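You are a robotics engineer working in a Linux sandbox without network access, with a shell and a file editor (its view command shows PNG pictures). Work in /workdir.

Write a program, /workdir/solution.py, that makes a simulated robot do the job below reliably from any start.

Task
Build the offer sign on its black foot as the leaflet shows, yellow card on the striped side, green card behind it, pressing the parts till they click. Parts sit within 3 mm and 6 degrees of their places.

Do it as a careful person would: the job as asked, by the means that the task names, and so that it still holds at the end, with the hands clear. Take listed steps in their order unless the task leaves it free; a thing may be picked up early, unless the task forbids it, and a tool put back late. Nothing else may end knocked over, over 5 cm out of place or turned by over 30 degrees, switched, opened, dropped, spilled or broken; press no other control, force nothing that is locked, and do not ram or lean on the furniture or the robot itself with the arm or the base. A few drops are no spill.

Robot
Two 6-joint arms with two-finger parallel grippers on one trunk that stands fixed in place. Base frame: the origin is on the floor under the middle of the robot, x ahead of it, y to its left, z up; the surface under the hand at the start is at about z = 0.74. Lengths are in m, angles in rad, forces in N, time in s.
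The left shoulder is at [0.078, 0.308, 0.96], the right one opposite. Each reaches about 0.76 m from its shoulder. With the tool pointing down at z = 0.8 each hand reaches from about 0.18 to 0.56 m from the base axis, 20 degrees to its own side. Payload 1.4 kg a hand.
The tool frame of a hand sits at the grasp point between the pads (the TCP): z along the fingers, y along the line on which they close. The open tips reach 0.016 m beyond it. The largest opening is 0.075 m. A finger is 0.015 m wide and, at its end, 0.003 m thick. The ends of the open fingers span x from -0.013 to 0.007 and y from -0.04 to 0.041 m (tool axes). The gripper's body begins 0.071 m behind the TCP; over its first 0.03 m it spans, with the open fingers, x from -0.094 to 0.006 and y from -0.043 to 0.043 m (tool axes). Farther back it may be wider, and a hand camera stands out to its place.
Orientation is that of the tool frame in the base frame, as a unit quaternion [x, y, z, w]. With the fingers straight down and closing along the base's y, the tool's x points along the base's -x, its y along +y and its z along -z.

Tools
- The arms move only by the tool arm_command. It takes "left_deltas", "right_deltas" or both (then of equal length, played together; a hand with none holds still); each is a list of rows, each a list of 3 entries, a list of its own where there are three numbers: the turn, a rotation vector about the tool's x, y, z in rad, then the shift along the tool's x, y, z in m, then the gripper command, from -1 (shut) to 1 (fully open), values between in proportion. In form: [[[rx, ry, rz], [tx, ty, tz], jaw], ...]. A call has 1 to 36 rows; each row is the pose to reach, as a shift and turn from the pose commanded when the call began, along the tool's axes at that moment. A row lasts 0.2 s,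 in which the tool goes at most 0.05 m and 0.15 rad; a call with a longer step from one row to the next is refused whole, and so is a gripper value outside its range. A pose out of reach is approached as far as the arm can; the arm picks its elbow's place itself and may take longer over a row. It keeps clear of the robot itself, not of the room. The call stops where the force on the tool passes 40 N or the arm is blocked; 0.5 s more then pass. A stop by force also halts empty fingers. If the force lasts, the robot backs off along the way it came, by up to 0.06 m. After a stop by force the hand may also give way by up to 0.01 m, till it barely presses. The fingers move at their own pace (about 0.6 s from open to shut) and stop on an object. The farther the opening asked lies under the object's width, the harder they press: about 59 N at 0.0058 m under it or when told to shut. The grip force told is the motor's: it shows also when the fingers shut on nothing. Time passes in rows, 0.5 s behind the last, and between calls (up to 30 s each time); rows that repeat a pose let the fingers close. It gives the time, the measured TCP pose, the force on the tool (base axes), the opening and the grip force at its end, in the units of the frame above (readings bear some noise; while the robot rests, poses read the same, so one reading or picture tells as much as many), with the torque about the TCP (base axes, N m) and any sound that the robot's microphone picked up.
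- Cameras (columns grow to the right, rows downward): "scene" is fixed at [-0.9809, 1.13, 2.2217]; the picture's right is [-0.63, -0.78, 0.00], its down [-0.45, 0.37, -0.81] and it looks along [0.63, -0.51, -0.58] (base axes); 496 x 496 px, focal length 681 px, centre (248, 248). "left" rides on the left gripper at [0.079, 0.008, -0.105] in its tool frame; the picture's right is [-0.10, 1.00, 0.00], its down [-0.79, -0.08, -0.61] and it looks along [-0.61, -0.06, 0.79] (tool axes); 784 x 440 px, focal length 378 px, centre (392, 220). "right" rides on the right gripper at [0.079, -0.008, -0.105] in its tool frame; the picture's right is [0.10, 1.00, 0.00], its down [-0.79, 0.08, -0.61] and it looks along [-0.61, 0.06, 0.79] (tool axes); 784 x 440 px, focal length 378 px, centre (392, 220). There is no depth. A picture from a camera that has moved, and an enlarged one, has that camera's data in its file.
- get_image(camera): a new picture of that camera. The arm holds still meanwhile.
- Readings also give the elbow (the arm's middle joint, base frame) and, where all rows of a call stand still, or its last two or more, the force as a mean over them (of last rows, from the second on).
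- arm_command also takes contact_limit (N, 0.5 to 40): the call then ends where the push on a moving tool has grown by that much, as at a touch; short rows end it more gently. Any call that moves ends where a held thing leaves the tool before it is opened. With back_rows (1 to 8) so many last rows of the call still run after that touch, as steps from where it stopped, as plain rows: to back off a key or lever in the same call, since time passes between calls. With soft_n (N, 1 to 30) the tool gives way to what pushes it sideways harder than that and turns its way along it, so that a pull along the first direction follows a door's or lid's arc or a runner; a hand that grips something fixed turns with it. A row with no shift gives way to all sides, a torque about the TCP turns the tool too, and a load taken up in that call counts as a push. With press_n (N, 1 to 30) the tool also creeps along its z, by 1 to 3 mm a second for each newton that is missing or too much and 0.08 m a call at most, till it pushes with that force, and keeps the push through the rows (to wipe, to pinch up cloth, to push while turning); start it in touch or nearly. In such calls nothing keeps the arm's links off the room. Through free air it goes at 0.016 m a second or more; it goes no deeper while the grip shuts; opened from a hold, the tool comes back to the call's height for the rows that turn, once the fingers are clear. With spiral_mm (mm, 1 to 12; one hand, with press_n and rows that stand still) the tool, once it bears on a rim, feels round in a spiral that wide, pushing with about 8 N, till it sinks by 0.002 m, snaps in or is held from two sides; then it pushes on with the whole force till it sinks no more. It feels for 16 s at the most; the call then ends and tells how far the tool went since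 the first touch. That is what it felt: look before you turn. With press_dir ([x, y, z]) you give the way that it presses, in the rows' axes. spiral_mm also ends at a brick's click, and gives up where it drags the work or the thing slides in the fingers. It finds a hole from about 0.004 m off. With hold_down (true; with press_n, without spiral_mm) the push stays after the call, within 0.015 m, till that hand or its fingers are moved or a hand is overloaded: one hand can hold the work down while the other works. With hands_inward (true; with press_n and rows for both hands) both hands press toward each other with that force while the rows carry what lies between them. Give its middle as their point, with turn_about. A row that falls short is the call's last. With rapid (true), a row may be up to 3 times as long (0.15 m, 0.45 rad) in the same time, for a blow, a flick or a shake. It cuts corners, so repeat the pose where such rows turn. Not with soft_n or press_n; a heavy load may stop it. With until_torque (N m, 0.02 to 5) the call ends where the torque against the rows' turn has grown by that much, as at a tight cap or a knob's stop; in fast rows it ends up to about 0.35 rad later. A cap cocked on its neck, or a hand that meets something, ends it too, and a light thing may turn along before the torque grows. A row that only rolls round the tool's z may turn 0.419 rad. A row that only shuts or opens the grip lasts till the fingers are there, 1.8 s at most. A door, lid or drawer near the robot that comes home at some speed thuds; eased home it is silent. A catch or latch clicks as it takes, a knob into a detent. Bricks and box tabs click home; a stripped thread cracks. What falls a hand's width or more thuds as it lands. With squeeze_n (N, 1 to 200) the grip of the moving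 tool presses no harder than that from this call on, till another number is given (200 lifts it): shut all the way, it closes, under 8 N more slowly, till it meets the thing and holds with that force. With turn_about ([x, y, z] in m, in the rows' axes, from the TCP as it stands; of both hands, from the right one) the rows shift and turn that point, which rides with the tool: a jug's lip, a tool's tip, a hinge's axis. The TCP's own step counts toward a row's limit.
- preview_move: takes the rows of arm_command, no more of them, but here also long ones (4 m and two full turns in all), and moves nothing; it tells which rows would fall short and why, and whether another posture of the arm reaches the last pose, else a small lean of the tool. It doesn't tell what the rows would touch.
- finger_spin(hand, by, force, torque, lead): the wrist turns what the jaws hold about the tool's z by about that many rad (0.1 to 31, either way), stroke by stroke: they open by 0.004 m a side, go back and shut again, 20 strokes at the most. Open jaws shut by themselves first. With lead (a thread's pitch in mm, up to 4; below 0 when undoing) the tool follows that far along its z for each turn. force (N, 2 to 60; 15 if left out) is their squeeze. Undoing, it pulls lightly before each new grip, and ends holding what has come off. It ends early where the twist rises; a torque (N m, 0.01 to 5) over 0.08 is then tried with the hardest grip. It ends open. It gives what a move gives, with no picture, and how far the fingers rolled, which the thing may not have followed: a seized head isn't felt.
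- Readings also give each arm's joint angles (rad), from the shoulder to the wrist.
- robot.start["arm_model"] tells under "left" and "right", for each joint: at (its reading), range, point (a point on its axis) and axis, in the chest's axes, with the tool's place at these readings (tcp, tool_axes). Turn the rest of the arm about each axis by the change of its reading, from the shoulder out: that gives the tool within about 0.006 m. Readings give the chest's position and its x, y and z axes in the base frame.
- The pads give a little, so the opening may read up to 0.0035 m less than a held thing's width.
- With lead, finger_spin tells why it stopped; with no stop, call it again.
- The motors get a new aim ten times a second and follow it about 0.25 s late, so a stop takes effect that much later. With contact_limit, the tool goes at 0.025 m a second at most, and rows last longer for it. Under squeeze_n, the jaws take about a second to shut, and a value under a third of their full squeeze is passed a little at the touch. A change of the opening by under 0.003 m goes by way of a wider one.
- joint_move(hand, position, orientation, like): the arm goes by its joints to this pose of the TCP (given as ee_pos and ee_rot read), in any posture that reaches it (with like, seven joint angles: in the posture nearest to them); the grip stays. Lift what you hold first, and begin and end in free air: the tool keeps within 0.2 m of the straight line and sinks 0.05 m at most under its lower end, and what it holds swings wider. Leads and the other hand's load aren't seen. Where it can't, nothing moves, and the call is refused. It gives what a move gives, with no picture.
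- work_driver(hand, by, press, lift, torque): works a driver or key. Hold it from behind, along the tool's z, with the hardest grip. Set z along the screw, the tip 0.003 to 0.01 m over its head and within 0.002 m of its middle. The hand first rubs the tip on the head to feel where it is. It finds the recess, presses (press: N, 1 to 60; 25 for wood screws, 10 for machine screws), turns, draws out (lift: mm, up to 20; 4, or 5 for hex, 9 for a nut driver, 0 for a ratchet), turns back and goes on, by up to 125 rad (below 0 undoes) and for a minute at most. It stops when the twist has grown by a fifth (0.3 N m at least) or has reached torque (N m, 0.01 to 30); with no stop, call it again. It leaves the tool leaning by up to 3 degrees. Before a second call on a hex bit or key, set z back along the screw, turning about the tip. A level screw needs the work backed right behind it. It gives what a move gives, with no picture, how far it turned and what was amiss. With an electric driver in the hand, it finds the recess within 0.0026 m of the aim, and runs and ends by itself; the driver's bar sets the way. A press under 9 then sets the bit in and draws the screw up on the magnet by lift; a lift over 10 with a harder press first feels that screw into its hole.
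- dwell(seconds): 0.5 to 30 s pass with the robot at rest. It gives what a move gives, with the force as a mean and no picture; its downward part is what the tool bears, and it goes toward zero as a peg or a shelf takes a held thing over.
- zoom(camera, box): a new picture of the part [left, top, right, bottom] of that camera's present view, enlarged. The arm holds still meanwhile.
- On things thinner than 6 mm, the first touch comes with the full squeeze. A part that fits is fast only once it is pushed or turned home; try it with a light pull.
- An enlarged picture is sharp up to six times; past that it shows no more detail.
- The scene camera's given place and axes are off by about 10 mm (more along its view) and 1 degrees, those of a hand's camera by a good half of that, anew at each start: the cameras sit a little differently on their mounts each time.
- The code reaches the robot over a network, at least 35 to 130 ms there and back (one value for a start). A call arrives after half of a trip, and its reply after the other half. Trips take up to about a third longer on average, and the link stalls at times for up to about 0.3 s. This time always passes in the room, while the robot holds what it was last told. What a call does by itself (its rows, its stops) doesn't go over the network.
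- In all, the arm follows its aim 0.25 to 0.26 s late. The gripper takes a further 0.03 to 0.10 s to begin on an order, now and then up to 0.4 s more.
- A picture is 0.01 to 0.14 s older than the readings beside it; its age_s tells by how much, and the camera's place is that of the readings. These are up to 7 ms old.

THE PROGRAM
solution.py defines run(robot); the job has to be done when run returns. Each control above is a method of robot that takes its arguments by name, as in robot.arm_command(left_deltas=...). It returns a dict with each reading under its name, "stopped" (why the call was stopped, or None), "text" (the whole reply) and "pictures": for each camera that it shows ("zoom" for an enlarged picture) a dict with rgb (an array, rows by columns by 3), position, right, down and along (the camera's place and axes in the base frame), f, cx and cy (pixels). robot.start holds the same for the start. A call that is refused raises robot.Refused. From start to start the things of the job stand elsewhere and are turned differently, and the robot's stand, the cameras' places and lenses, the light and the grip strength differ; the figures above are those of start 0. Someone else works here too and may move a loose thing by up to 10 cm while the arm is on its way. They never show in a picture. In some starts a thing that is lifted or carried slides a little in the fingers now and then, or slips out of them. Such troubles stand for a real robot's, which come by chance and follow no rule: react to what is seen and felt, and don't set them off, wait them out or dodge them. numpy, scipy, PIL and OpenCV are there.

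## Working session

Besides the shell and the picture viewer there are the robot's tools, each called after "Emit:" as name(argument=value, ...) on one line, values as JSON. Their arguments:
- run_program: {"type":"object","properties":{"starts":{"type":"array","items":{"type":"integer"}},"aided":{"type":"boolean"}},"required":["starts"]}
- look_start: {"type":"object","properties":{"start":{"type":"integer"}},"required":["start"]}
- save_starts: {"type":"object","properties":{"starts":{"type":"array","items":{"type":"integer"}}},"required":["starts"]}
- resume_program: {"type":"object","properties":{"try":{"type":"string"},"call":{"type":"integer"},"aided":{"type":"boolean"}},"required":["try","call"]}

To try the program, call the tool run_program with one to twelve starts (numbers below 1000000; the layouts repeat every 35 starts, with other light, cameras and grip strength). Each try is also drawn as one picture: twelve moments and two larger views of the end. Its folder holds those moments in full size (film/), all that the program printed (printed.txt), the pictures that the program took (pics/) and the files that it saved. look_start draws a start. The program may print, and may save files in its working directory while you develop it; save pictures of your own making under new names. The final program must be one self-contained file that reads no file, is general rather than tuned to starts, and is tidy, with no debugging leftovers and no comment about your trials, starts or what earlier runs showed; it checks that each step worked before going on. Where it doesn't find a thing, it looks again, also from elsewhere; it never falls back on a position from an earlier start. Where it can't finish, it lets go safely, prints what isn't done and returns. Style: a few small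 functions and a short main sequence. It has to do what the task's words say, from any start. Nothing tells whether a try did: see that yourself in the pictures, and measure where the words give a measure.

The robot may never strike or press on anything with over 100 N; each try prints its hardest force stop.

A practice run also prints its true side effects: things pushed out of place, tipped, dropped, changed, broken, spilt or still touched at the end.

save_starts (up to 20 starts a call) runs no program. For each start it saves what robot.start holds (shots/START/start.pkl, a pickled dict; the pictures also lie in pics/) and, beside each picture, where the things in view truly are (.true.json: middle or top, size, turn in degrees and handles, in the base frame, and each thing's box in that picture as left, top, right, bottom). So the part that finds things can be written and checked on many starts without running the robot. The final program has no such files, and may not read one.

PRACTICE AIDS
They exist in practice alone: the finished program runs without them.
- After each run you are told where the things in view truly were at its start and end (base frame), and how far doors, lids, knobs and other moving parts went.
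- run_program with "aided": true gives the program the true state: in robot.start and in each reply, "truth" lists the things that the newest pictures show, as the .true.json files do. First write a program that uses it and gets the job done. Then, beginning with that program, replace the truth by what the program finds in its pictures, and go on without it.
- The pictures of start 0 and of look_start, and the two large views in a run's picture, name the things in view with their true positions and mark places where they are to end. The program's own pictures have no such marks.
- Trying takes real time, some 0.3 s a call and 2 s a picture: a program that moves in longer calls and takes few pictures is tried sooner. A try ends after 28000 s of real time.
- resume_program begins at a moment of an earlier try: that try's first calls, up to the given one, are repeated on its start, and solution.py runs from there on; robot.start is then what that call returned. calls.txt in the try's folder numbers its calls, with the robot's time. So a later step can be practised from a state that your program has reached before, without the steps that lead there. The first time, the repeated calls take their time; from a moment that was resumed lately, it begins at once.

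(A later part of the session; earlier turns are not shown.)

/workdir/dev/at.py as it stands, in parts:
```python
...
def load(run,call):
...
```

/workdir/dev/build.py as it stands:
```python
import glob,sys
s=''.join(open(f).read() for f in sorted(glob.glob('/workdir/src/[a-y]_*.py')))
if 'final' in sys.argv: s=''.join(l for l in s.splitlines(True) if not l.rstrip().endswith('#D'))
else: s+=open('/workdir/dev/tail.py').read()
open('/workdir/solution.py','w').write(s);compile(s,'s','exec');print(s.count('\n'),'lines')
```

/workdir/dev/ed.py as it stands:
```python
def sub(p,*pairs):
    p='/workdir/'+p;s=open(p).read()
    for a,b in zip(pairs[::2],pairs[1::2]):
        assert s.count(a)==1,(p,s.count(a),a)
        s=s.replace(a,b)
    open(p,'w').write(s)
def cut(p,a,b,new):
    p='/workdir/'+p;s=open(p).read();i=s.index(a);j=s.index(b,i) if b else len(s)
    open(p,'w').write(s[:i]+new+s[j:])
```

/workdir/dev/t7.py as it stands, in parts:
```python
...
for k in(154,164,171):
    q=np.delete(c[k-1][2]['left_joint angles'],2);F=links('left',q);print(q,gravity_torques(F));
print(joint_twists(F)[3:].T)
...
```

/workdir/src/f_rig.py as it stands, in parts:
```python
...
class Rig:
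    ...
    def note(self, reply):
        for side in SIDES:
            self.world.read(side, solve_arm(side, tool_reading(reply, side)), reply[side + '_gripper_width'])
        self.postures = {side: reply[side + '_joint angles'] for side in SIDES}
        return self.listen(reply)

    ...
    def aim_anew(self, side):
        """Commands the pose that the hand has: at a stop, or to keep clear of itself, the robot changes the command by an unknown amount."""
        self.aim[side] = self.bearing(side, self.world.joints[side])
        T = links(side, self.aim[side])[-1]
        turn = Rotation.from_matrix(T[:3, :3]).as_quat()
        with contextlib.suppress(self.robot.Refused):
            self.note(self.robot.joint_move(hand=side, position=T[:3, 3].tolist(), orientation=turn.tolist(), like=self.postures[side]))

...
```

```bash
cd /workdir && PYTHONPATH=dev:$PYTHONPATH python3 - <<'E'
from ed import *
sub('src/f_rig.py','"""Commands the pose that the hand has: at a stop, or to keep clear of itself, the robot changes the command by an unknown amount."""',
 '"""Commands the pose that the hand has, since the robot may change a command by an unknown amount, as at a stop."""')
import pickle
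s,c=pickle.load(open('runs/054_start120/calls.pkl','rb'))
print('left_joint angles' in s, {n:all(k+'_joint angles' in r for k in ('left','right')) for n,a,r in c})
E
python3 dev/build.py; cat dev/tail.py; cat dev/sum.py
```

```text
True {'arm_command': True, 'get_image': False, 'zoom': False, 'joint_move': True}
1979 lines


# ---- development only
import pickle, time, traceback
np.set_printoptions(precision=3, suppress=True, linewidth=200)
CALLS, LINES, LAST, SHOWN = [], [], {}, []
def log(*a):
    LINES.append(f'[{len(CALLS)}] ' + ' '.join(str(x) for x in a))
def show(rig, picture, name, fit):
    log('    fit', picture.side[0], f'f{picture.f:.0f}', name, fit and f'q{fit.quality:.2f} sh{fit.share:.2f} n{fit.outline.count} su{fit.surprise:.0f} e{rig.world.joints[picture.side][2]:.2f}')
    if 'KEEP' in globals() and fit: SHOWN.append((len(CALLS), picture, name, fit.outline.pixels, fit.quality))
class Tap:
    def __init__(s, robot):
        s.r, s.start, s.Refused = robot, robot.start, robot.Refused
    def __getattr__(s, name):
        def call(**k):
            r = getattr(s.r, name)(**k)
            LAST.update(r)
            CALLS.append((name, k, {a: ({c: {x: y for x, y in p.items() if x != 'rgb'} for c, p in b.items()} if a == 'pictures' else b) for a, b in r.items()}))
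            extra = [l for l in r['text'].split('\n') if not l.startswith(('time_s', 'left_', 'right_', 'chest', 'left joints', 'right joints'))]
            if name == 'arm_command' and (extra or r['stopped']): log('TEXT', r['stopped'], extra)
            return r
        return call
real_run = run
def run(robot):
    t0 = time.process_time()
    try:
        real_run(Tap(robot))
    except Exception:
        log(traceback.format_exc()); print('CRASH', traceback.format_exc()[-300:])
    log('cpu', round(time.process_time() - t0))
    if 'KEEP' not in globals():
        open('log.txt', 'w').write('\n'.join(LINES) + '\n')
        pickle.dump((robot.start, CALLS), open('calls.pkl', 'wb'))
"""sum.py N: short account of the last N runs"""
import sys,glob,re,os
runs=[a for a in sys.argv[1:] if not a.isdigit()] or sorted(glob.glob('/workdir/runs/*'),key=os.path.getmtime)[-int(sys.argv[1]):]
for d in sorted(runs):
    out=[];pecks=0;lines=open(d+'/log.txt').read().split('\n');first=None
    for l in lines:
        m=re.match(r'\[(\d+)\] +(.*)',l)
        if not m:
            if 'Error' in l or 'Trouble:' in l: out.append('!!'+l[:110])
            continue
        c,t=m[1],m[2]
        if t.startswith('STEP'):
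            w=re.match(r'STEP (.*?) ([\d.]+) (\w)\w+ \[(.*)\] (-?\d+)',t);out.append(f'| {w[1][:5]}@{c} {w[2]}{w[3]}{w[5]}');pecks=0;first=None
        elif t.startswith('sink'):
            h=t.split()[1];first=first or h;pecks+=h==first
        elif t.startswith('SET'): out.append(f'x{pecks}')
        elif t.startswith('press') and float(t.split()[1])>5: out.append('P'+t.split()[1])
        elif t.startswith('shifted'): out.append(f'~{t[8:13]}@{c}')
        elif t.startswith(('TROUBLE','NOTE')): out.append(f'\n   <{c} {t[:130]}>')
        elif t.startswith('TEXT') and not re.fullmatch(r"TEXT None \[('heard: snap'|'heard: thud'|'stops so far[^']*'|, )*\]",t): out.append(f'\n   <{c} {t[5:150]}>')
        elif t.startswith('gripped foot'): out.append('footmove')
        elif t.startswith('path') and t.split()[-1]=='False': out.append(f'tree{t.split()[-2]}@{c}')
        elif t.startswith('cpu'): out.append(f'| {c} calls cpu {t[4:]}')
    print(os.path.basename(d),' '.join(out))
```

Emit:
run_program(starts=[210,211,212,213,214,215,216,217,218,219,220,221])

```text
start 210: the program ran to its end; ended at 567 s after 340 calls; force stops 0; side effects: none; picture: runs/055_start210/film.png
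truly, at the start (base frame, m): sign foot middle [0.512, -0.103, 0.757], turned -85.0 degrees; pointer arrow middle [0.318, -0.083, 0.751], turned -31.0 degrees; green offer card middle [0.465, 0.056, 0.782], turned -94.0 degrees; yellow offer card middle [0.51, 0.053, 0.782], turned -94.0 degrees; sign stem middle [0.348, -0.148, 0.784], turned -128.0 degrees; card frame middle [0.573, 0.049, 0.817], turned -94.0 degrees; top rail middle [0.415, -0.098, 0.75], turned 74.0 degrees; sale star middle [0.378, 0.002, 0.771], turned -163.0 degrees; parts block middle [0.523, 0.052, 0.758], turned -94.0 degrees; number two block middle [0.56, -0.444, 0.756], turned -85.0 degrees; number three block middle [0.632, -0.444, 0.756], turned -91.0 degrees; number nine block middle [0.56, -0.507, 0.756], turned -94.0 degrees; offer sign leaflet middle [0.781, -0.104, 0.873], turned -79.0 degrees
truly, at the end (base frame, m): sign foot middle [0.467, -0.235, 0.757], turned -151.0 degrees; pointer arrow middle [0.444, -0.248, 0.785], turned -150.0 degrees; green offer card middle [0.469, -0.239, 0.892], turned -150.0 degrees; yellow offer card middle [0.464, -0.232, 0.892], turned -150.0 degrees; sign stem middle [0.467, -0.235, 0.8], turned -151.0 degrees; card frame middle [0.467, -0.235, 0.884], turned -150.0 degrees; top rail middle [0.467, -0.235, 0.94], turned 31.0 degrees; sale star middle [0.467, -0.235, 0.973], turned -150.0 degrees; number two block middle [0.56, -0.444, 0.756], turned -85.0 degrees; number nine block middle [0.56, -0.507, 0.756], turned -94.0 degrees; number seven block middle [0.56, -0.57, 0.756], turned -99.0 degrees
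The sign is built.

start 211: the program ran to its end; ended at 554 s after 309 calls; force stops 0; side effects: none; picture: runs/055_start211/film.png
truly, at the start (base frame, m): sign foot middle [0.483, -0.098, 0.757], turned -72.0 degrees; pointer arrow middle [0.331, 0.074, 0.751], turned -10.0 degrees; green offer card middle [0.418, 0.062, 0.782], turned -92.0 degrees; yellow offer card middle [0.463, 0.06, 0.782], turned -92.0 degrees; sign stem middle [0.343, -0.074, 0.784], turned -64.0 degrees; card frame middle [0.527, 0.058, 0.817], turned -92.0 degrees; top rail middle [0.51, -0.334, 0.75], turned 10.0 degrees; sale star middle [0.317, -0.258, 0.771], turned 24.0 degrees; number two block middle [0.56, -0.444, 0.756], turned -85.0 degrees; number nine block middle [0.56, -0.507, 0.756], turned -94.0 degrees; number seven block middle [0.56, -0.57, 0.756], turned -99.0 degrees; parts block middle [0.477, 0.06, 0.758], turned -92.0 degrees; offer sign leaflet middle [0.73, -0.123, 0.873], turned -93.0 degrees
truly, at the end (base frame, m): sign foot middle [0.447, -0.167, 0.757], turned 15.0 degrees; pointer arrow middle [0.472, -0.16, 0.785], turned 15.0 degrees; yellow offer card middle [0.447, -0.171, 0.892], turned -166.0 degrees; sign stem middle [0.447, -0.167, 0.8], turned -76.0 degrees; card frame middle [0.447, -0.167, 0.884], turned -166.0 degrees; top rail middle [0.447, -0.167, 0.94], turned 14.0 degrees; sale star middle [0.447, -0.167, 0.973], turned 14.0 degrees; number two block middle [0.56, -0.444, 0.756], turned -85.0 degrees; number nine block middle [0.56, -0.507, 0.756], turned -94.0 degrees; number seven block middle [0.56, -0.57, 0.756], turned -99.0 degrees
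The sign is built.

start 212: the program ran to its end; ended at 513 s after 306 calls; force stops 0; side effects: none; picture: runs/055_start212/film.png
truly, at the start (base frame, m): sign foot middle [0.509, -0.085, 0.757], turned -93.0 degrees; pointer arrow middle [0.36, 0.028, 0.751], turned 39.0 degrees; green offer card middle [0.447, 0.077, 0.782], turned -92.0 degrees; yellow offer card middle [0.492, 0.075, 0.782], turned -92.0 degrees; sign stem middle [0.425, -0.084, 0.784], turned -119.0 degrees; card frame middle [0.555, 0.073, 0.817], turned -92.0 degrees; top rail middle [0.331, -0.193, 0.75], turned 62.0 degrees; sale star middle [0.408, -0.191, 0.771], turned 133.0 degrees; parts block middle [0.505, 0.075, 0.758], turned -92.0 degrees; number two block middle [0.56, -0.444, 0.756], turned -85.0 degrees; offer sign leaflet middle [0.748, -0.175, 0.873], turned -100.0 degrees; number three block middle [0.632, -0.444, 0.756], turned -91.0 degrees; number nine block middle [0.56, -0.507, 0.756], turned -94.0 degrees
truly, at the end (base frame, m): sign foot middle [0.308, 0.088, 0.757], turned 30.0 degrees; pointer arrow middle [0.331, 0.101, 0.785], turned 30.0 degrees; green offer card middle [0.306, 0.091, 0.892], turned -150.0 degrees; yellow offer card middle [0.311, 0.085, 0.892], turned -150.0 degrees; sign stem middle [0.308, 0.088, 0.8], turned -150.0 degrees; card frame middle [0.308, 0.088, 0.884], turned -150.0 degrees; top rail middle [0.308, 0.088, 0.94], turned 30.0 degrees; sale star middle [0.308, 0.088, 0.973], turned -150.0 degrees; number two block middle [0.56, -0.444, 0.756], turned -85.0 degrees; number nine block middle [0.56, -0.507, 0.756], turned -94.0 degrees; number seven block middle [0.56, -0.57, 0.756], turned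 -99.0 degrees
The sign is built.

start 213: the program ran to its end; ended at 541 s after 322 calls; force stops 0; side effects: none; picture: runs/055_start213/film.png
truly, at the start (base frame, m): sign foot middle [0.471, -0.163, 0.757], turned -15.0 degrees; pointer arrow middle [0.345, -0.09, 0.751], turned 4.0 degrees; green offer card middle [0.43, 0.004, 0.782], turned -95.0 degrees; yellow offer card middle [0.474, 0.0, 0.782], turned -95.0 degrees; sign stem middle [0.344, -0.193, 0.784], turned -91.0 degrees; card frame middle [0.538, -0.006, 0.817], turned -95.0 degrees; top rail middle [0.514, -0.303, 0.75], turned 44.0 degrees; sale star middle [0.308, 0.053, 0.771], turned -124.0 degrees; parts block middle [0.488, -0.001, 0.758], turned -95.0 degrees; number two block middle [0.56, -0.494, 0.756], turned -85.0 degrees
truly, at the end (base frame, m): sign foot middle [0.42, -0.255, 0.757], turned 30.0 degrees; pointer arrow middle [0.443, -0.242, 0.785], turned 29.0 degrees; green offer card middle [0.417, -0.252, 0.892], turned -151.0 degrees; yellow offer card middle [0.422, -0.259, 0.892], turned -151.0 degrees; sign stem middle [0.42, -0.255, 0.8], turned -61.0 degrees; card frame middle [0.42, -0.255, 0.884], turned -151.0 degrees; top rail middle [0.42, -0.255, 0.94], turned 29.0 degrees; sale star middle [0.42, -0.255, 0.973], turned -151.0 degrees; number two block middle [0.56, -0.494, 0.756], turned -85.0 degrees; number nine block middle [0.56, -0.557, 0.756], turned -94.0 degrees
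The sign is built.

start 214: the program ran to its end; ended at 527 s after 289 calls; force stops 0; side effects: none; picture: runs/055_start214/film.png
truly, at the start (base frame, m): sign foot middle [0.411, 0.039, 0.757], turned 87.0 degrees; pointer arrow middle [0.247, 0.187, 0.751], turned -45.0 degrees; green offer card middle [0.333, 0.227, 0.782], turned -90.0 degrees; yellow offer card middle [0.378, 0.227, 0.782], turned -90.0 degrees; sign stem middle [0.351, -0.082, 0.784], turned -122.0 degrees; card frame middle [0.442, 0.227, 0.817], turned -90.0 degrees; top rail middle [0.361, -0.177, 0.75], turned 124.0 degrees; sale star middle [0.301, 0.082, 0.771], turned -52.0 degrees; parts block middle [0.392, 0.227, 0.758], turned -90.0 degrees; number two block middle [0.51, -0.294, 0.756], turned -85.0 degrees; offer sign leaflet middle [0.597, 0.057, 0.873], turned -93.0 degrees; number nine block middle [0.51, -0.357, 0.756], turned -94.0 degrees
truly, at the end (base frame, m): sign foot middle [0.411, 0.039, 0.757], turned 87.0 degrees; pointer arrow middle [0.413, 0.065, 0.785], turned 87.0 degrees; green offer card middle [0.407, 0.039, 0.892], turned -93.0 degrees; sign stem middle [0.411, 0.039, 0.8], turned -93.0 degrees; card frame middle [0.411, 0.039, 0.884], turned -93.0 degrees; top rail middle [0.411, 0.039, 0.94], turned 87.0 degrees; sale star middle [0.411, 0.039, 0.973], turned -93.0 degrees; number seven block middle [0.51, -0.42, 0.756], turned -99.0 degrees; parts block middle [0.392, 0.227, 0.758], turned -90.0 degrees; number nine block middle [0.51, -0.357, 0.756], turned -94.0 degrees; number two block middle [0.51, -0.294, 0.756], turned -85.0 degrees; number one block middle [0.582, -0.42, 0.756], turned -83.0 degrees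; number six block middle [0.582, -0.357, 0.756], turned -94.0 degrees
The sign is built.

start 215: the program ran to its end; ended at 592 s after 341 calls; force stops 0; side effects: none; picture: runs/055_start215/film.png
truly, at the start (base frame, m): sign foot middle [0.578, 0.02, 0.757], turned 4.0 degrees; pointer arrow middle [0.4, 0.118, 0.751], turned -150.0 degrees; green offer card middle [0.488, 0.21, 0.782], turned -86.0 degrees; yellow offer card middle [0.533, 0.214, 0.782], turned -86.0 degrees; sign stem middle [0.476, 0.032, 0.784], turned -106.0 degrees; card frame middle [0.596, 0.219, 0.817], turned -86.0 degrees; top rail middle [0.479, -0.156, 0.75], turned 170.0 degrees; sale star middle [0.691, 0.105, 0.771], turned 75.0 degrees; parts block middle [0.547, 0.215, 0.758], turned -86.0 degrees
truly, at the end (base frame, m): sign foot middle [0.405, -0.007, 0.757], turned 104.0 degrees; pointer arrow middle [0.398, 0.019, 0.785], turned 104.0 degrees; green offer card middle [0.401, -0.008, 0.892], turned -76.0 degrees; yellow offer card middle [0.409, -0.006, 0.892], turned -76.0 degrees; sign stem middle [0.405, -0.007, 0.8], turned -75.0 degrees; card frame middle [0.405, -0.007, 0.884], turned -76.0 degrees; top rail middle [0.405, -0.007, 0.94], turned -76.0 degrees; sale star middle [0.405, -0.007, 0.973], turned 104.0 degrees
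The sign is built.

start 216: the program ran to its end; ended at 678 s after 385 calls; force stops 0; side effects: none; picture: runs/055_start216/film.png
truly, at the start (base frame, m): sign foot middle [0.441, -0.158, 0.757], turned 116.0 degrees; pointer arrow middle [0.271, 0.026, 0.751], turned 95.0 degrees; green offer card middle [0.362, 0.02, 0.782], turned -97.0 degrees; yellow offer card middle [0.407, 0.015, 0.782], turned -97.0 degrees; sign stem middle [0.415, -0.311, 0.784], turned -117.0 degrees; card frame middle [0.47, 0.007, 0.817], turned -97.0 degrees; top rail middle [0.295, -0.241, 0.75], turned -77.0 degrees; sale star middle [0.563, -0.026, 0.771], turned -95.0 degrees; number two block middle [0.51, -0.494, 0.756], turned -85.0 degrees; number nine block middle [0.51, -0.557, 0.756], turned -94.0 degrees; parts block middle [0.42, 0.013, 0.758], turned -97.0 degrees; number seven block middle [0.51, -0.62, 0.756], turned -99.0 degrees; number six block middle [0.582, -0.557, 0.756], turned -94.0 degrees
truly, at the end (base frame, m): sign foot middle [0.441, -0.158, 0.757], turned 116.0 degrees; pointer arrow middle [0.429, -0.134, 0.785], turned 116.0 degrees; green offer card middle [0.438, -0.159, 0.892], turned -64.0 degrees; yellow offer card middle [0.445, -0.156, 0.892], turned -64.0 degrees; sign stem middle [0.441, -0.158, 0.8], turned 26.0 degrees; card frame middle [0.441, -0.158, 0.884], turned 116.0 degrees; top rail middle [0.441, -0.158, 0.94], turned -64.0 degrees; sale star middle [0.441, -0.158, 0.973], turned -64.0 degrees; number two block middle [0.51, -0.494, 0.756], turned -85.0 degrees; number nine block middle [0.51, -0.557, 0.756], turned -94.0 degrees; number seven block middle [0.51, -0.62, 0.756], turned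 -99.0 degrees; number three block middle [0.582, -0.494, 0.756], turned -91.0 degrees; number six block middle [0.582, -0.557, 0.756], turned -94.0 degrees
The sign is built.

start 217: the program ran to its end; ended at 700 s after 375 calls; force stops 0; side effects: none; picture: runs/055_start217/film.png
truly, at the start (base frame, m): sign foot middle [0.435, -0.054, 0.757], turned -88.0 degrees; pointer arrow middle [0.273, 0.034, 0.751], turned -127.0 degrees; green offer card middle [0.42, 0.118, 0.782], turned -100.0 degrees; yellow offer card middle [0.465, 0.111, 0.782], turned -100.0 degrees; sign stem middle [0.361, -0.061, 0.784], turned -68.0 degrees; card frame middle [0.527, 0.1, 0.817], turned -100.0 degrees; top rail middle [0.43, -0.201, 0.75], turned 122.0 degrees; sale star middle [0.323, 0.178, 0.771], turned -168.0 degrees; parts block middle [0.478, 0.108, 0.758], turned -100.0 degrees; number two block middle [0.51, -0.394, 0.756], turned -85.0 degrees; offer sign leaflet middle [0.707, -0.036, 0.873], turned -82.0 degrees; number nine block middle [0.51, -0.457, 0.756], turned -94.0 degrees; number three block middle [0.582, -0.394, 0.756], turned -91.0 degrees
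truly, at the end (base frame, m): sign foot middle [0.435, -0.054, 0.757], turned -88.0 degrees; pointer arrow middle [0.435, -0.08, 0.785], turned -88.0 degrees; green offer card middle [0.439, -0.053, 0.892], turned -88.0 degrees; yellow offer card middle [0.431, -0.054, 0.892], turned -88.0 degrees; sign stem middle [0.435, -0.054, 0.8], turned -88.0 degrees; card frame middle [0.435, -0.054, 0.884], turned 92.0 degrees; top rail middle [0.435, -0.054, 0.94], turned -88.0 degrees; sale star middle [0.435, -0.054, 0.973], turned 92.0 degrees; number nine block middle [0.51, -0.457, 0.756], turned -94.0 degrees; number two block middle [0.51, -0.394, 0.756], turned -85.0 degrees; number seven block middle [0.51, -0.52, 0.756], turned -99.0 degrees; number six block middle [0.582, -0.457, 0.756], turned -94.0 degrees; number three block middle [0.582, -0.394, 0.756], turned -91.0 degrees; number one block middle [0.582, -0.52, 0.756], turned -83.0 degrees
The sign is built.

start 218: the program ran to its end; ended at 521 s after 304 calls; force stops 0; side effects: none; picture: runs/055_start218/film.png
truly, at the start (base frame, m): sign foot middle [0.45, -0.014, 0.757], turned -152.0 degrees; pointer arrow middle [0.299, 0.029, 0.751], turned 27.0 degrees; green offer card middle [0.393, 0.166, 0.782], turned -99.0 degrees; yellow offer card middle [0.437, 0.159, 0.782], turned -99.0 degrees; sign stem middle [0.491, -0.138, 0.784], turned -124.0 degrees; card frame middle [0.5, 0.149, 0.817], turned -99.0 degrees; top rail middle [0.354, -0.152, 0.75], turned -176.0 degrees; sale star middle [0.313, 0.239, 0.771], turned 29.0 degrees; number two block middle [0.51, -0.344, 0.756], turned -85.0 degrees; number nine block middle [0.51, -0.407, 0.756],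 turned -94.0 degrees; parts block middle [0.45, 0.157, 0.758], turned -99.0 degrees; offer sign leaflet middle [0.696, -0.068, 0.873], turned -103.0 degrees; number six block middle [0.582, -0.407, 0.756], turned -94.0 degrees; number seven block middle [0.51, -0.47, 0.756], turned -99.0 degrees
truly, at the end (base frame, m): sign foot middle [0.39, -0.046, 0.757], turned -165.0 degrees; pointer arrow middle [0.364, -0.053, 0.785], turned -165.0 degrees; green offer card middle [0.391, -0.05, 0.892], turned -164.0 degrees; yellow offer card middle [0.389, -0.042, 0.892], turned -164.0 degrees; sign stem middle [0.39, -0.046, 0.8], turned -165.0 degrees; card frame middle [0.39, -0.046, 0.884], turned 16.0 degrees; top rail middle [0.39, -0.046, 0.94], turned -164.0 degrees; sale star middle [0.39, -0.046, 0.973], turned -164.0 degrees; number nine block middle [0.51, -0.407, 0.756], turned -94.0 degrees; number seven block middle [0.51, -0.47, 0.756], turned -99.0 degrees; number two block middle [0.51, -0.344, 0.756], turned -85.0 degrees; number six block middle [0.582, -0.407, 0.756], turned -94.0 degrees; number one block middle [0.582, -0.47, 0.756], turned -83.0 degrees; number three block middle [0.582, -0.344, 0.756], turned -91.0 degrees; parts block middle [0.45, 0.157, 0.758], turned -99.0 degrees
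The sign is built.

start 219: the program ran to its end; ended at 562 s after 328 calls; force stops 0; side effects: none; picture: runs/055_start219/film.png
truly, at the start (base frame, m): sign foot middle [0.48, -0.087, 0.757], turned -108.0 degrees; pointer arrow middle [0.249, -0.016, 0.751], turned 115.0 degrees; green offer card middle [0.393, 0.075, 0.782], turned -92.0 degrees; yellow offer card middle [0.438, 0.074, 0.782], turned -92.0 degrees; sign stem middle [0.397, -0.264, 0.784], turned -62.0 degrees; card frame middle [0.502, 0.072, 0.817], turned -92.0 degrees; top rail middle [0.273, -0.178, 0.75], turned 20.0 degrees; sale star middle [0.469, -0.244, 0.771], turned 72.0 degrees; number two block middle [0.51, -0.444, 0.756], turned -85.0 degrees; parts block middle [0.452, 0.073, 0.758], turned -92.0 degrees; offer sign leaflet middle [0.71, -0.17, 0.873], turned -94.0 degrees; number three block middle [0.582, -0.444, 0.756], turned -91.0 degrees; number nine block middle [0.51, -0.507, 0.756], turned -94.0 degrees; number six block middle [0.582, -0.507, 0.756], turned -94.0 degrees
truly, at the end (base frame, m): sign foot middle [0.395, -0.09, 0.757], turned -30.0 degrees; pointer arrow middle [0.418, -0.104, 0.785], turned -29.0 degrees; green offer card middle [0.396, -0.086, 0.892], turned -30.0 degrees; yellow offer card middle [0.392, -0.093, 0.892], turned -29.0 degrees; sign stem middle [0.395, -0.09, 0.8], turned -30.0 degrees; card frame middle [0.395, -0.09, 0.884], turned -30.0 degrees; top rail middle [0.395, -0.09, 0.94], turned -30.0 degrees; sale star middle [0.395, -0.09, 0.973], turned -30.0 degrees; number two block middle [0.51, -0.444, 0.756], turned -85.0 degrees; number nine block middle [0.51, -0.507, 0.756], turned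 -94.0 degrees; number seven block middle [0.51, -0.57, 0.756], turned -99.0 degrees; number three block middle [0.582, -0.444, 0.756], turned -91.0 degrees; number six block middle [0.582, -0.507, 0.756], turned -94.0 degrees
The sign is built.

start 220: the program ran to its end; ended at 533 s after 310 calls; force stops 0; side effects: none; picture: runs/055_start220/film.png
truly, at the start (base frame, m): sign foot middle [0.457, -0.097, 0.757], turned 117.0 degrees; pointer arrow middle [0.321, -0.029, 0.751], turned 178.0 degrees; green offer card middle [0.413, 0.067, 0.782], turned -93.0 degrees; yellow offer card middle [0.458, 0.065, 0.782], turned -93.0 degrees; sign stem middle [0.407, -0.229, 0.784], turned -67.0 degrees; card frame middle [0.522, 0.062, 0.817], turned -93.0 degrees; top rail middle [0.333, -0.172, 0.75], turned 54.0 degrees; sale star middle [0.294, 0.07, 0.771], turned -144.0 degrees; parts block middle [0.472, 0.064, 0.758], turned -93.0 degrees
truly, at the end (base frame, m): sign foot middle [0.44, -0.088, 0.757], turned 150.0 degrees; pointer arrow middle [0.417, -0.075, 0.785], turned 150.0 degrees; green offer card middle [0.437, -0.091, 0.892], turned -30.0 degrees; yellow offer card middle [0.442, -0.084, 0.892], turned -30.0 degrees; sign stem middle [0.44, -0.088, 0.8], turned -30.0 degrees; card frame middle [0.44, -0.088, 0.884], turned -30.0 degrees; top rail middle [0.44, -0.088, 0.94], turned -30.0 degrees; sale star middle [0.44, -0.088, 0.973], turned -30.0 degrees; number two block middle [0.56, -0.444, 0.756], turned -85.0 degrees; number nine block middle [0.56, -0.507, 0.756], turned -94.0 degrees; number seven block middle [0.56, -0.57, 0.756], turned -99.0 degrees
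The sign is built.

start 221: the program ran to its end; ended at 631 s after 339 calls; force stops 0; side effects: none; picture: runs/055_start221/film.png
truly, at the start (base frame, m): sign foot middle [0.449, -0.13, 0.757], turned -98.0 degrees; pointer arrow middle [0.283, 0.029, 0.751], turned 53.0 degrees; green offer card middle [0.398, 0.036, 0.782], turned -97.0 degrees; yellow offer card middle [0.442, 0.031, 0.782], turned -97.0 degrees; sign stem middle [0.391, -0.27, 0.784], turned -110.0 degrees; card frame middle [0.506, 0.023, 0.817], turned -97.0 degrees; top rail middle [0.528, -0.361, 0.75], turned -117.0 degrees; sale star middle [0.551, -0.171, 0.771], turned 71.0 degrees; number two block middle [0.51, -0.494, 0.756], turned -85.0 degrees; number nine block middle [0.51, -0.557, 0.756], turned -94.0 degrees; number three block middle [0.582, -0.494, 0.756], turned -91.0 degrees; number seven block middle [0.51, -0.62, 0.756], turned -99.0 degrees; number six block middle [0.582, -0.557, 0.756], turned -94.0 degrees; parts block middle [0.456, 0.029, 0.758], turned -97.0 degrees; number eight block middle [0.654, -0.494, 0.756], turned -91.0 degrees; offer sign leaflet middle [0.702, -0.174, 0.873], turned -94.0 degrees
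truly, at the end (base frame, m): sign foot middle [0.29, -0.086, 0.757], turned -150.0 degrees; pointer arrow middle [0.267, -0.099, 0.785], turned -150.0 degrees; green offer card middle [0.293, -0.089, 0.892], turned -150.0 degrees; yellow offer card middle [0.288, -0.082, 0.892], turned -151.0 degrees; sign stem middle [0.29, -0.086, 0.8], turned 30.0 degrees; card frame middle [0.29, -0.086, 0.884], turned -150.0 degrees; top rail middle [0.29, -0.086, 0.94], turned -150.0 degrees; sale star middle [0.29, -0.086, 0.973], turned 30.0 degrees; number two block middle [0.51, -0.494, 0.756], turned -85.0 degrees; number nine block middle [0.51, -0.557, 0.756], turned -94.0 degrees; number seven block middle [0.51, -0.62, 0.756], turned -99.0 degrees; number three block middle [0.582, -0.494, 0.756], turned -91.0 degrees; number six block middle [0.582, -0.557, 0.756], turned -94.0 degrees
The sign is built.
```

```bash
cd /workdir && python3 dev/sum.py 12 | sed -E 's/ tree[0-9]+@[0-9]+//g' | cut -c1-330
```

```text
055_start210 | foot@16 3.5r10 footmove | stem@38 1.1r30 x1 | arrow@70 4.0r10 x2 | frame@129 9.1r40 x1 | green@163 1.7r30 ~frame@205 x1 | yello@205 4.3r50 x1 | rail@239 1.9r30 x1 | star@271 1.9r25 
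   <303 None ['heard: pop']> ~rail@308 x1 | rail@308 1.4r45 
   <330 TROUBLE star the frame is not seen where it should be> | 340 calls cpu 93
055_start211 | foot@16 3.5r10 footmove | stem@39 1.1r20 x1 | arrow@73 4.2r0 x1 | frame@115 8.2l45 x1 | green@153 1.2r25 ~frame@177 x1 | yello@193 4.2r45 ~yello@197 ~yello@202 x2 | rail@242 0.8r25 x1 | star@273 3.5r10 x1 | 309 calls cpu 89
055_start212 | foot@16 3.5r10 footmove | stem@40 1.3l25 ~foot@69 x1 | arrow@79 2.9r15 x1 | frame@129 6.9l25 x1 | green@162 2.1r30 x1 | yello@203 4.1r45 x1 | rail@239 1.5r25 x1 | star@271 2.1r25 x1 | 306 calls cpu 86
055_start213 | foot@16 3.3r5 footmove | stem@38 1.0r20 x1 | arrow@75 3.0r15 x2 | frame@125 7.6r25 ~frame@143 x1 | green@162 1.6r25 x1 | yello@203 4.5r45 ~yello@207 ~yello@209 x1 | rail@245 1.3r20 x1 | star@286 1.7r25 x1 | 322 calls cpu 82
055_start214 | stem@17 1.1l25 x1 | arrow@53 9.5l-5 x2 | frame@106 4.5l25 x1 | green@141 2.5r40 x1 | yello@186 6.1l40 x1 | rail@224 1.7l30 ~frame@255 x1 | star@255 2.6l30 x1 | 289 calls cpu 108
055_start215 | foot@29 7.5r40 footmove | stem@54 1.5l20 x1 | arrow@96 2.7l25 ~stem@134 x2 | frame@154 7.3l25 x1 | green@186 2.0l30 x1 | yello@228 5.0l40 x1 | rail@272 2.0r25 x1 | star@306 14.3l45 x1 | 341 calls cpu 98
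055_start216 | stem@16 1.4r15 ~stem@30 
   <31 stopped in row 7 (right hand): the held thing left the tool; the commanded pose is now the measured one ['stopped in row 7 (right hand): the held> 
   <33 TROUBLE stem the right arm was stopped: stopped in row 7 (right hand): the held thing left the tool; the commanded pose is now the> | stem@44 11.0r-90 
   <58 NOTE meeting 8.9 [ 0.413 -0.198  1.05 ]> | stem@60 3.3l35 x1 | arrow@107 2.9r20 x2 | frame@162 4.4r25 x1 | green@205 4.1l55 ~green@214 x1 | yello@248 5.0l55 x1 | rail@284 2.8r15 ~rail@288 
   <297 stopped in row 12 (right hand): the held thing left the tool; the commanded pose is now the measured one ['heard: thud', 'stopped in row 12 (righ> 
   <299 TROUBLE rail the right arm was stopped: stopped in row 12 (right hand): the held thing left the tool; the commanded pose is now th> | rail@312 3.6r0 x1 | star@341 9.6r35 x1 | 385 calls cpu 152
055_start217 | stem@16 1.1r20 ~foot@53 x1 | arrow@53 3.1r10 ~arrow@58 
   <58 TROUBLE arrow the arrow is not where it was> | arrow@68 2.8r30 x2 | frame@109 6.5l25 ~frame@125 
   <125 NOTE meeting 32.3 [0.384 0.073 1.073]> | frame@127 30r120 
   <143 NOTE meeting 10.6 [ 0.417 -0.067  1.024]> | frame@145 6.3l30 x1 | green@184 4.8l50 x1 | yello@225 6.2l45 
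   <239 stopped in row 1 (left hand): the held thing left the tool; the commanded pose is now the measured one ['stopped in row 1 (left hand): the held t> 
   <241 TROUBLE yellow card the left arm was stopped: stopped in row 1 (left hand): the held thing left the tool; the commanded pose is no> | yello@253 8.7l-180 
   <265 NOTE meeting 8.2 [ 0.307 -0.027  1.072]> | yello@267 3.0r60 x1 | rail@305 2.1r20 ~frame@342 x1 | star@342 9.4r30 x1 | 375 calls cpu 162
055_start218 | foot@21 3.0r40 footmove | stem@43 1.2r20 x1 | arrow@78 4.9l20 x1 | frame@126 4.4l25 x1 | green@160 1.4r30 x1 | yello@204 4.7r55 x1 | rail@238 1.1r20 x1 | star@270 6.4l-20 x1 | 304 calls cpu 101
055_start219 | foot@16 3.4r20 footmove | stem@37 1.2r15 x1 | arrow@68 3.4r30 ~foot@98 x1 | frame@112 4.6l25 x1 | green@152 2.7l40 x1 | yello@190 4.6l40 x1 
   <234 NOTE shift 16.2 [ 0.31  -0.225]> | rail@234 13.0r-10 | rail@255 1.9l35 x1 | star@294 2.6r25 x1 | 328 calls cpu 137
055_start220 | foot@16 3.4r5 footmove | stem@38 1.1r20 x1 | arrow@72 2.4l30 x1 | frame@116 7.5r30 x1 | green@153 3.6l45 x1 | yello@199 5.0l50 x1 | rail@235 1.6r25 x1 | star@272 5.6r-5 x1 | 310 calls cpu 91
055_start221 | foot@16 3.4r5 
   <21 TROUBLE foot the foot is not where it was> | foot@30 3.4l35 footmove | stem@54 1.3r20 x1 | arrow@93 4.6l0 ~foot@154 x3 | frame@154 5.3r25 x1 | green@186 1.7r30 ~green@190 ~green@192 x1 | yello@237 4.2r40 x1 | rail@274 1.3r25 x1 | star@305 3.7r40 x1 | 339 calls cpu 153
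```

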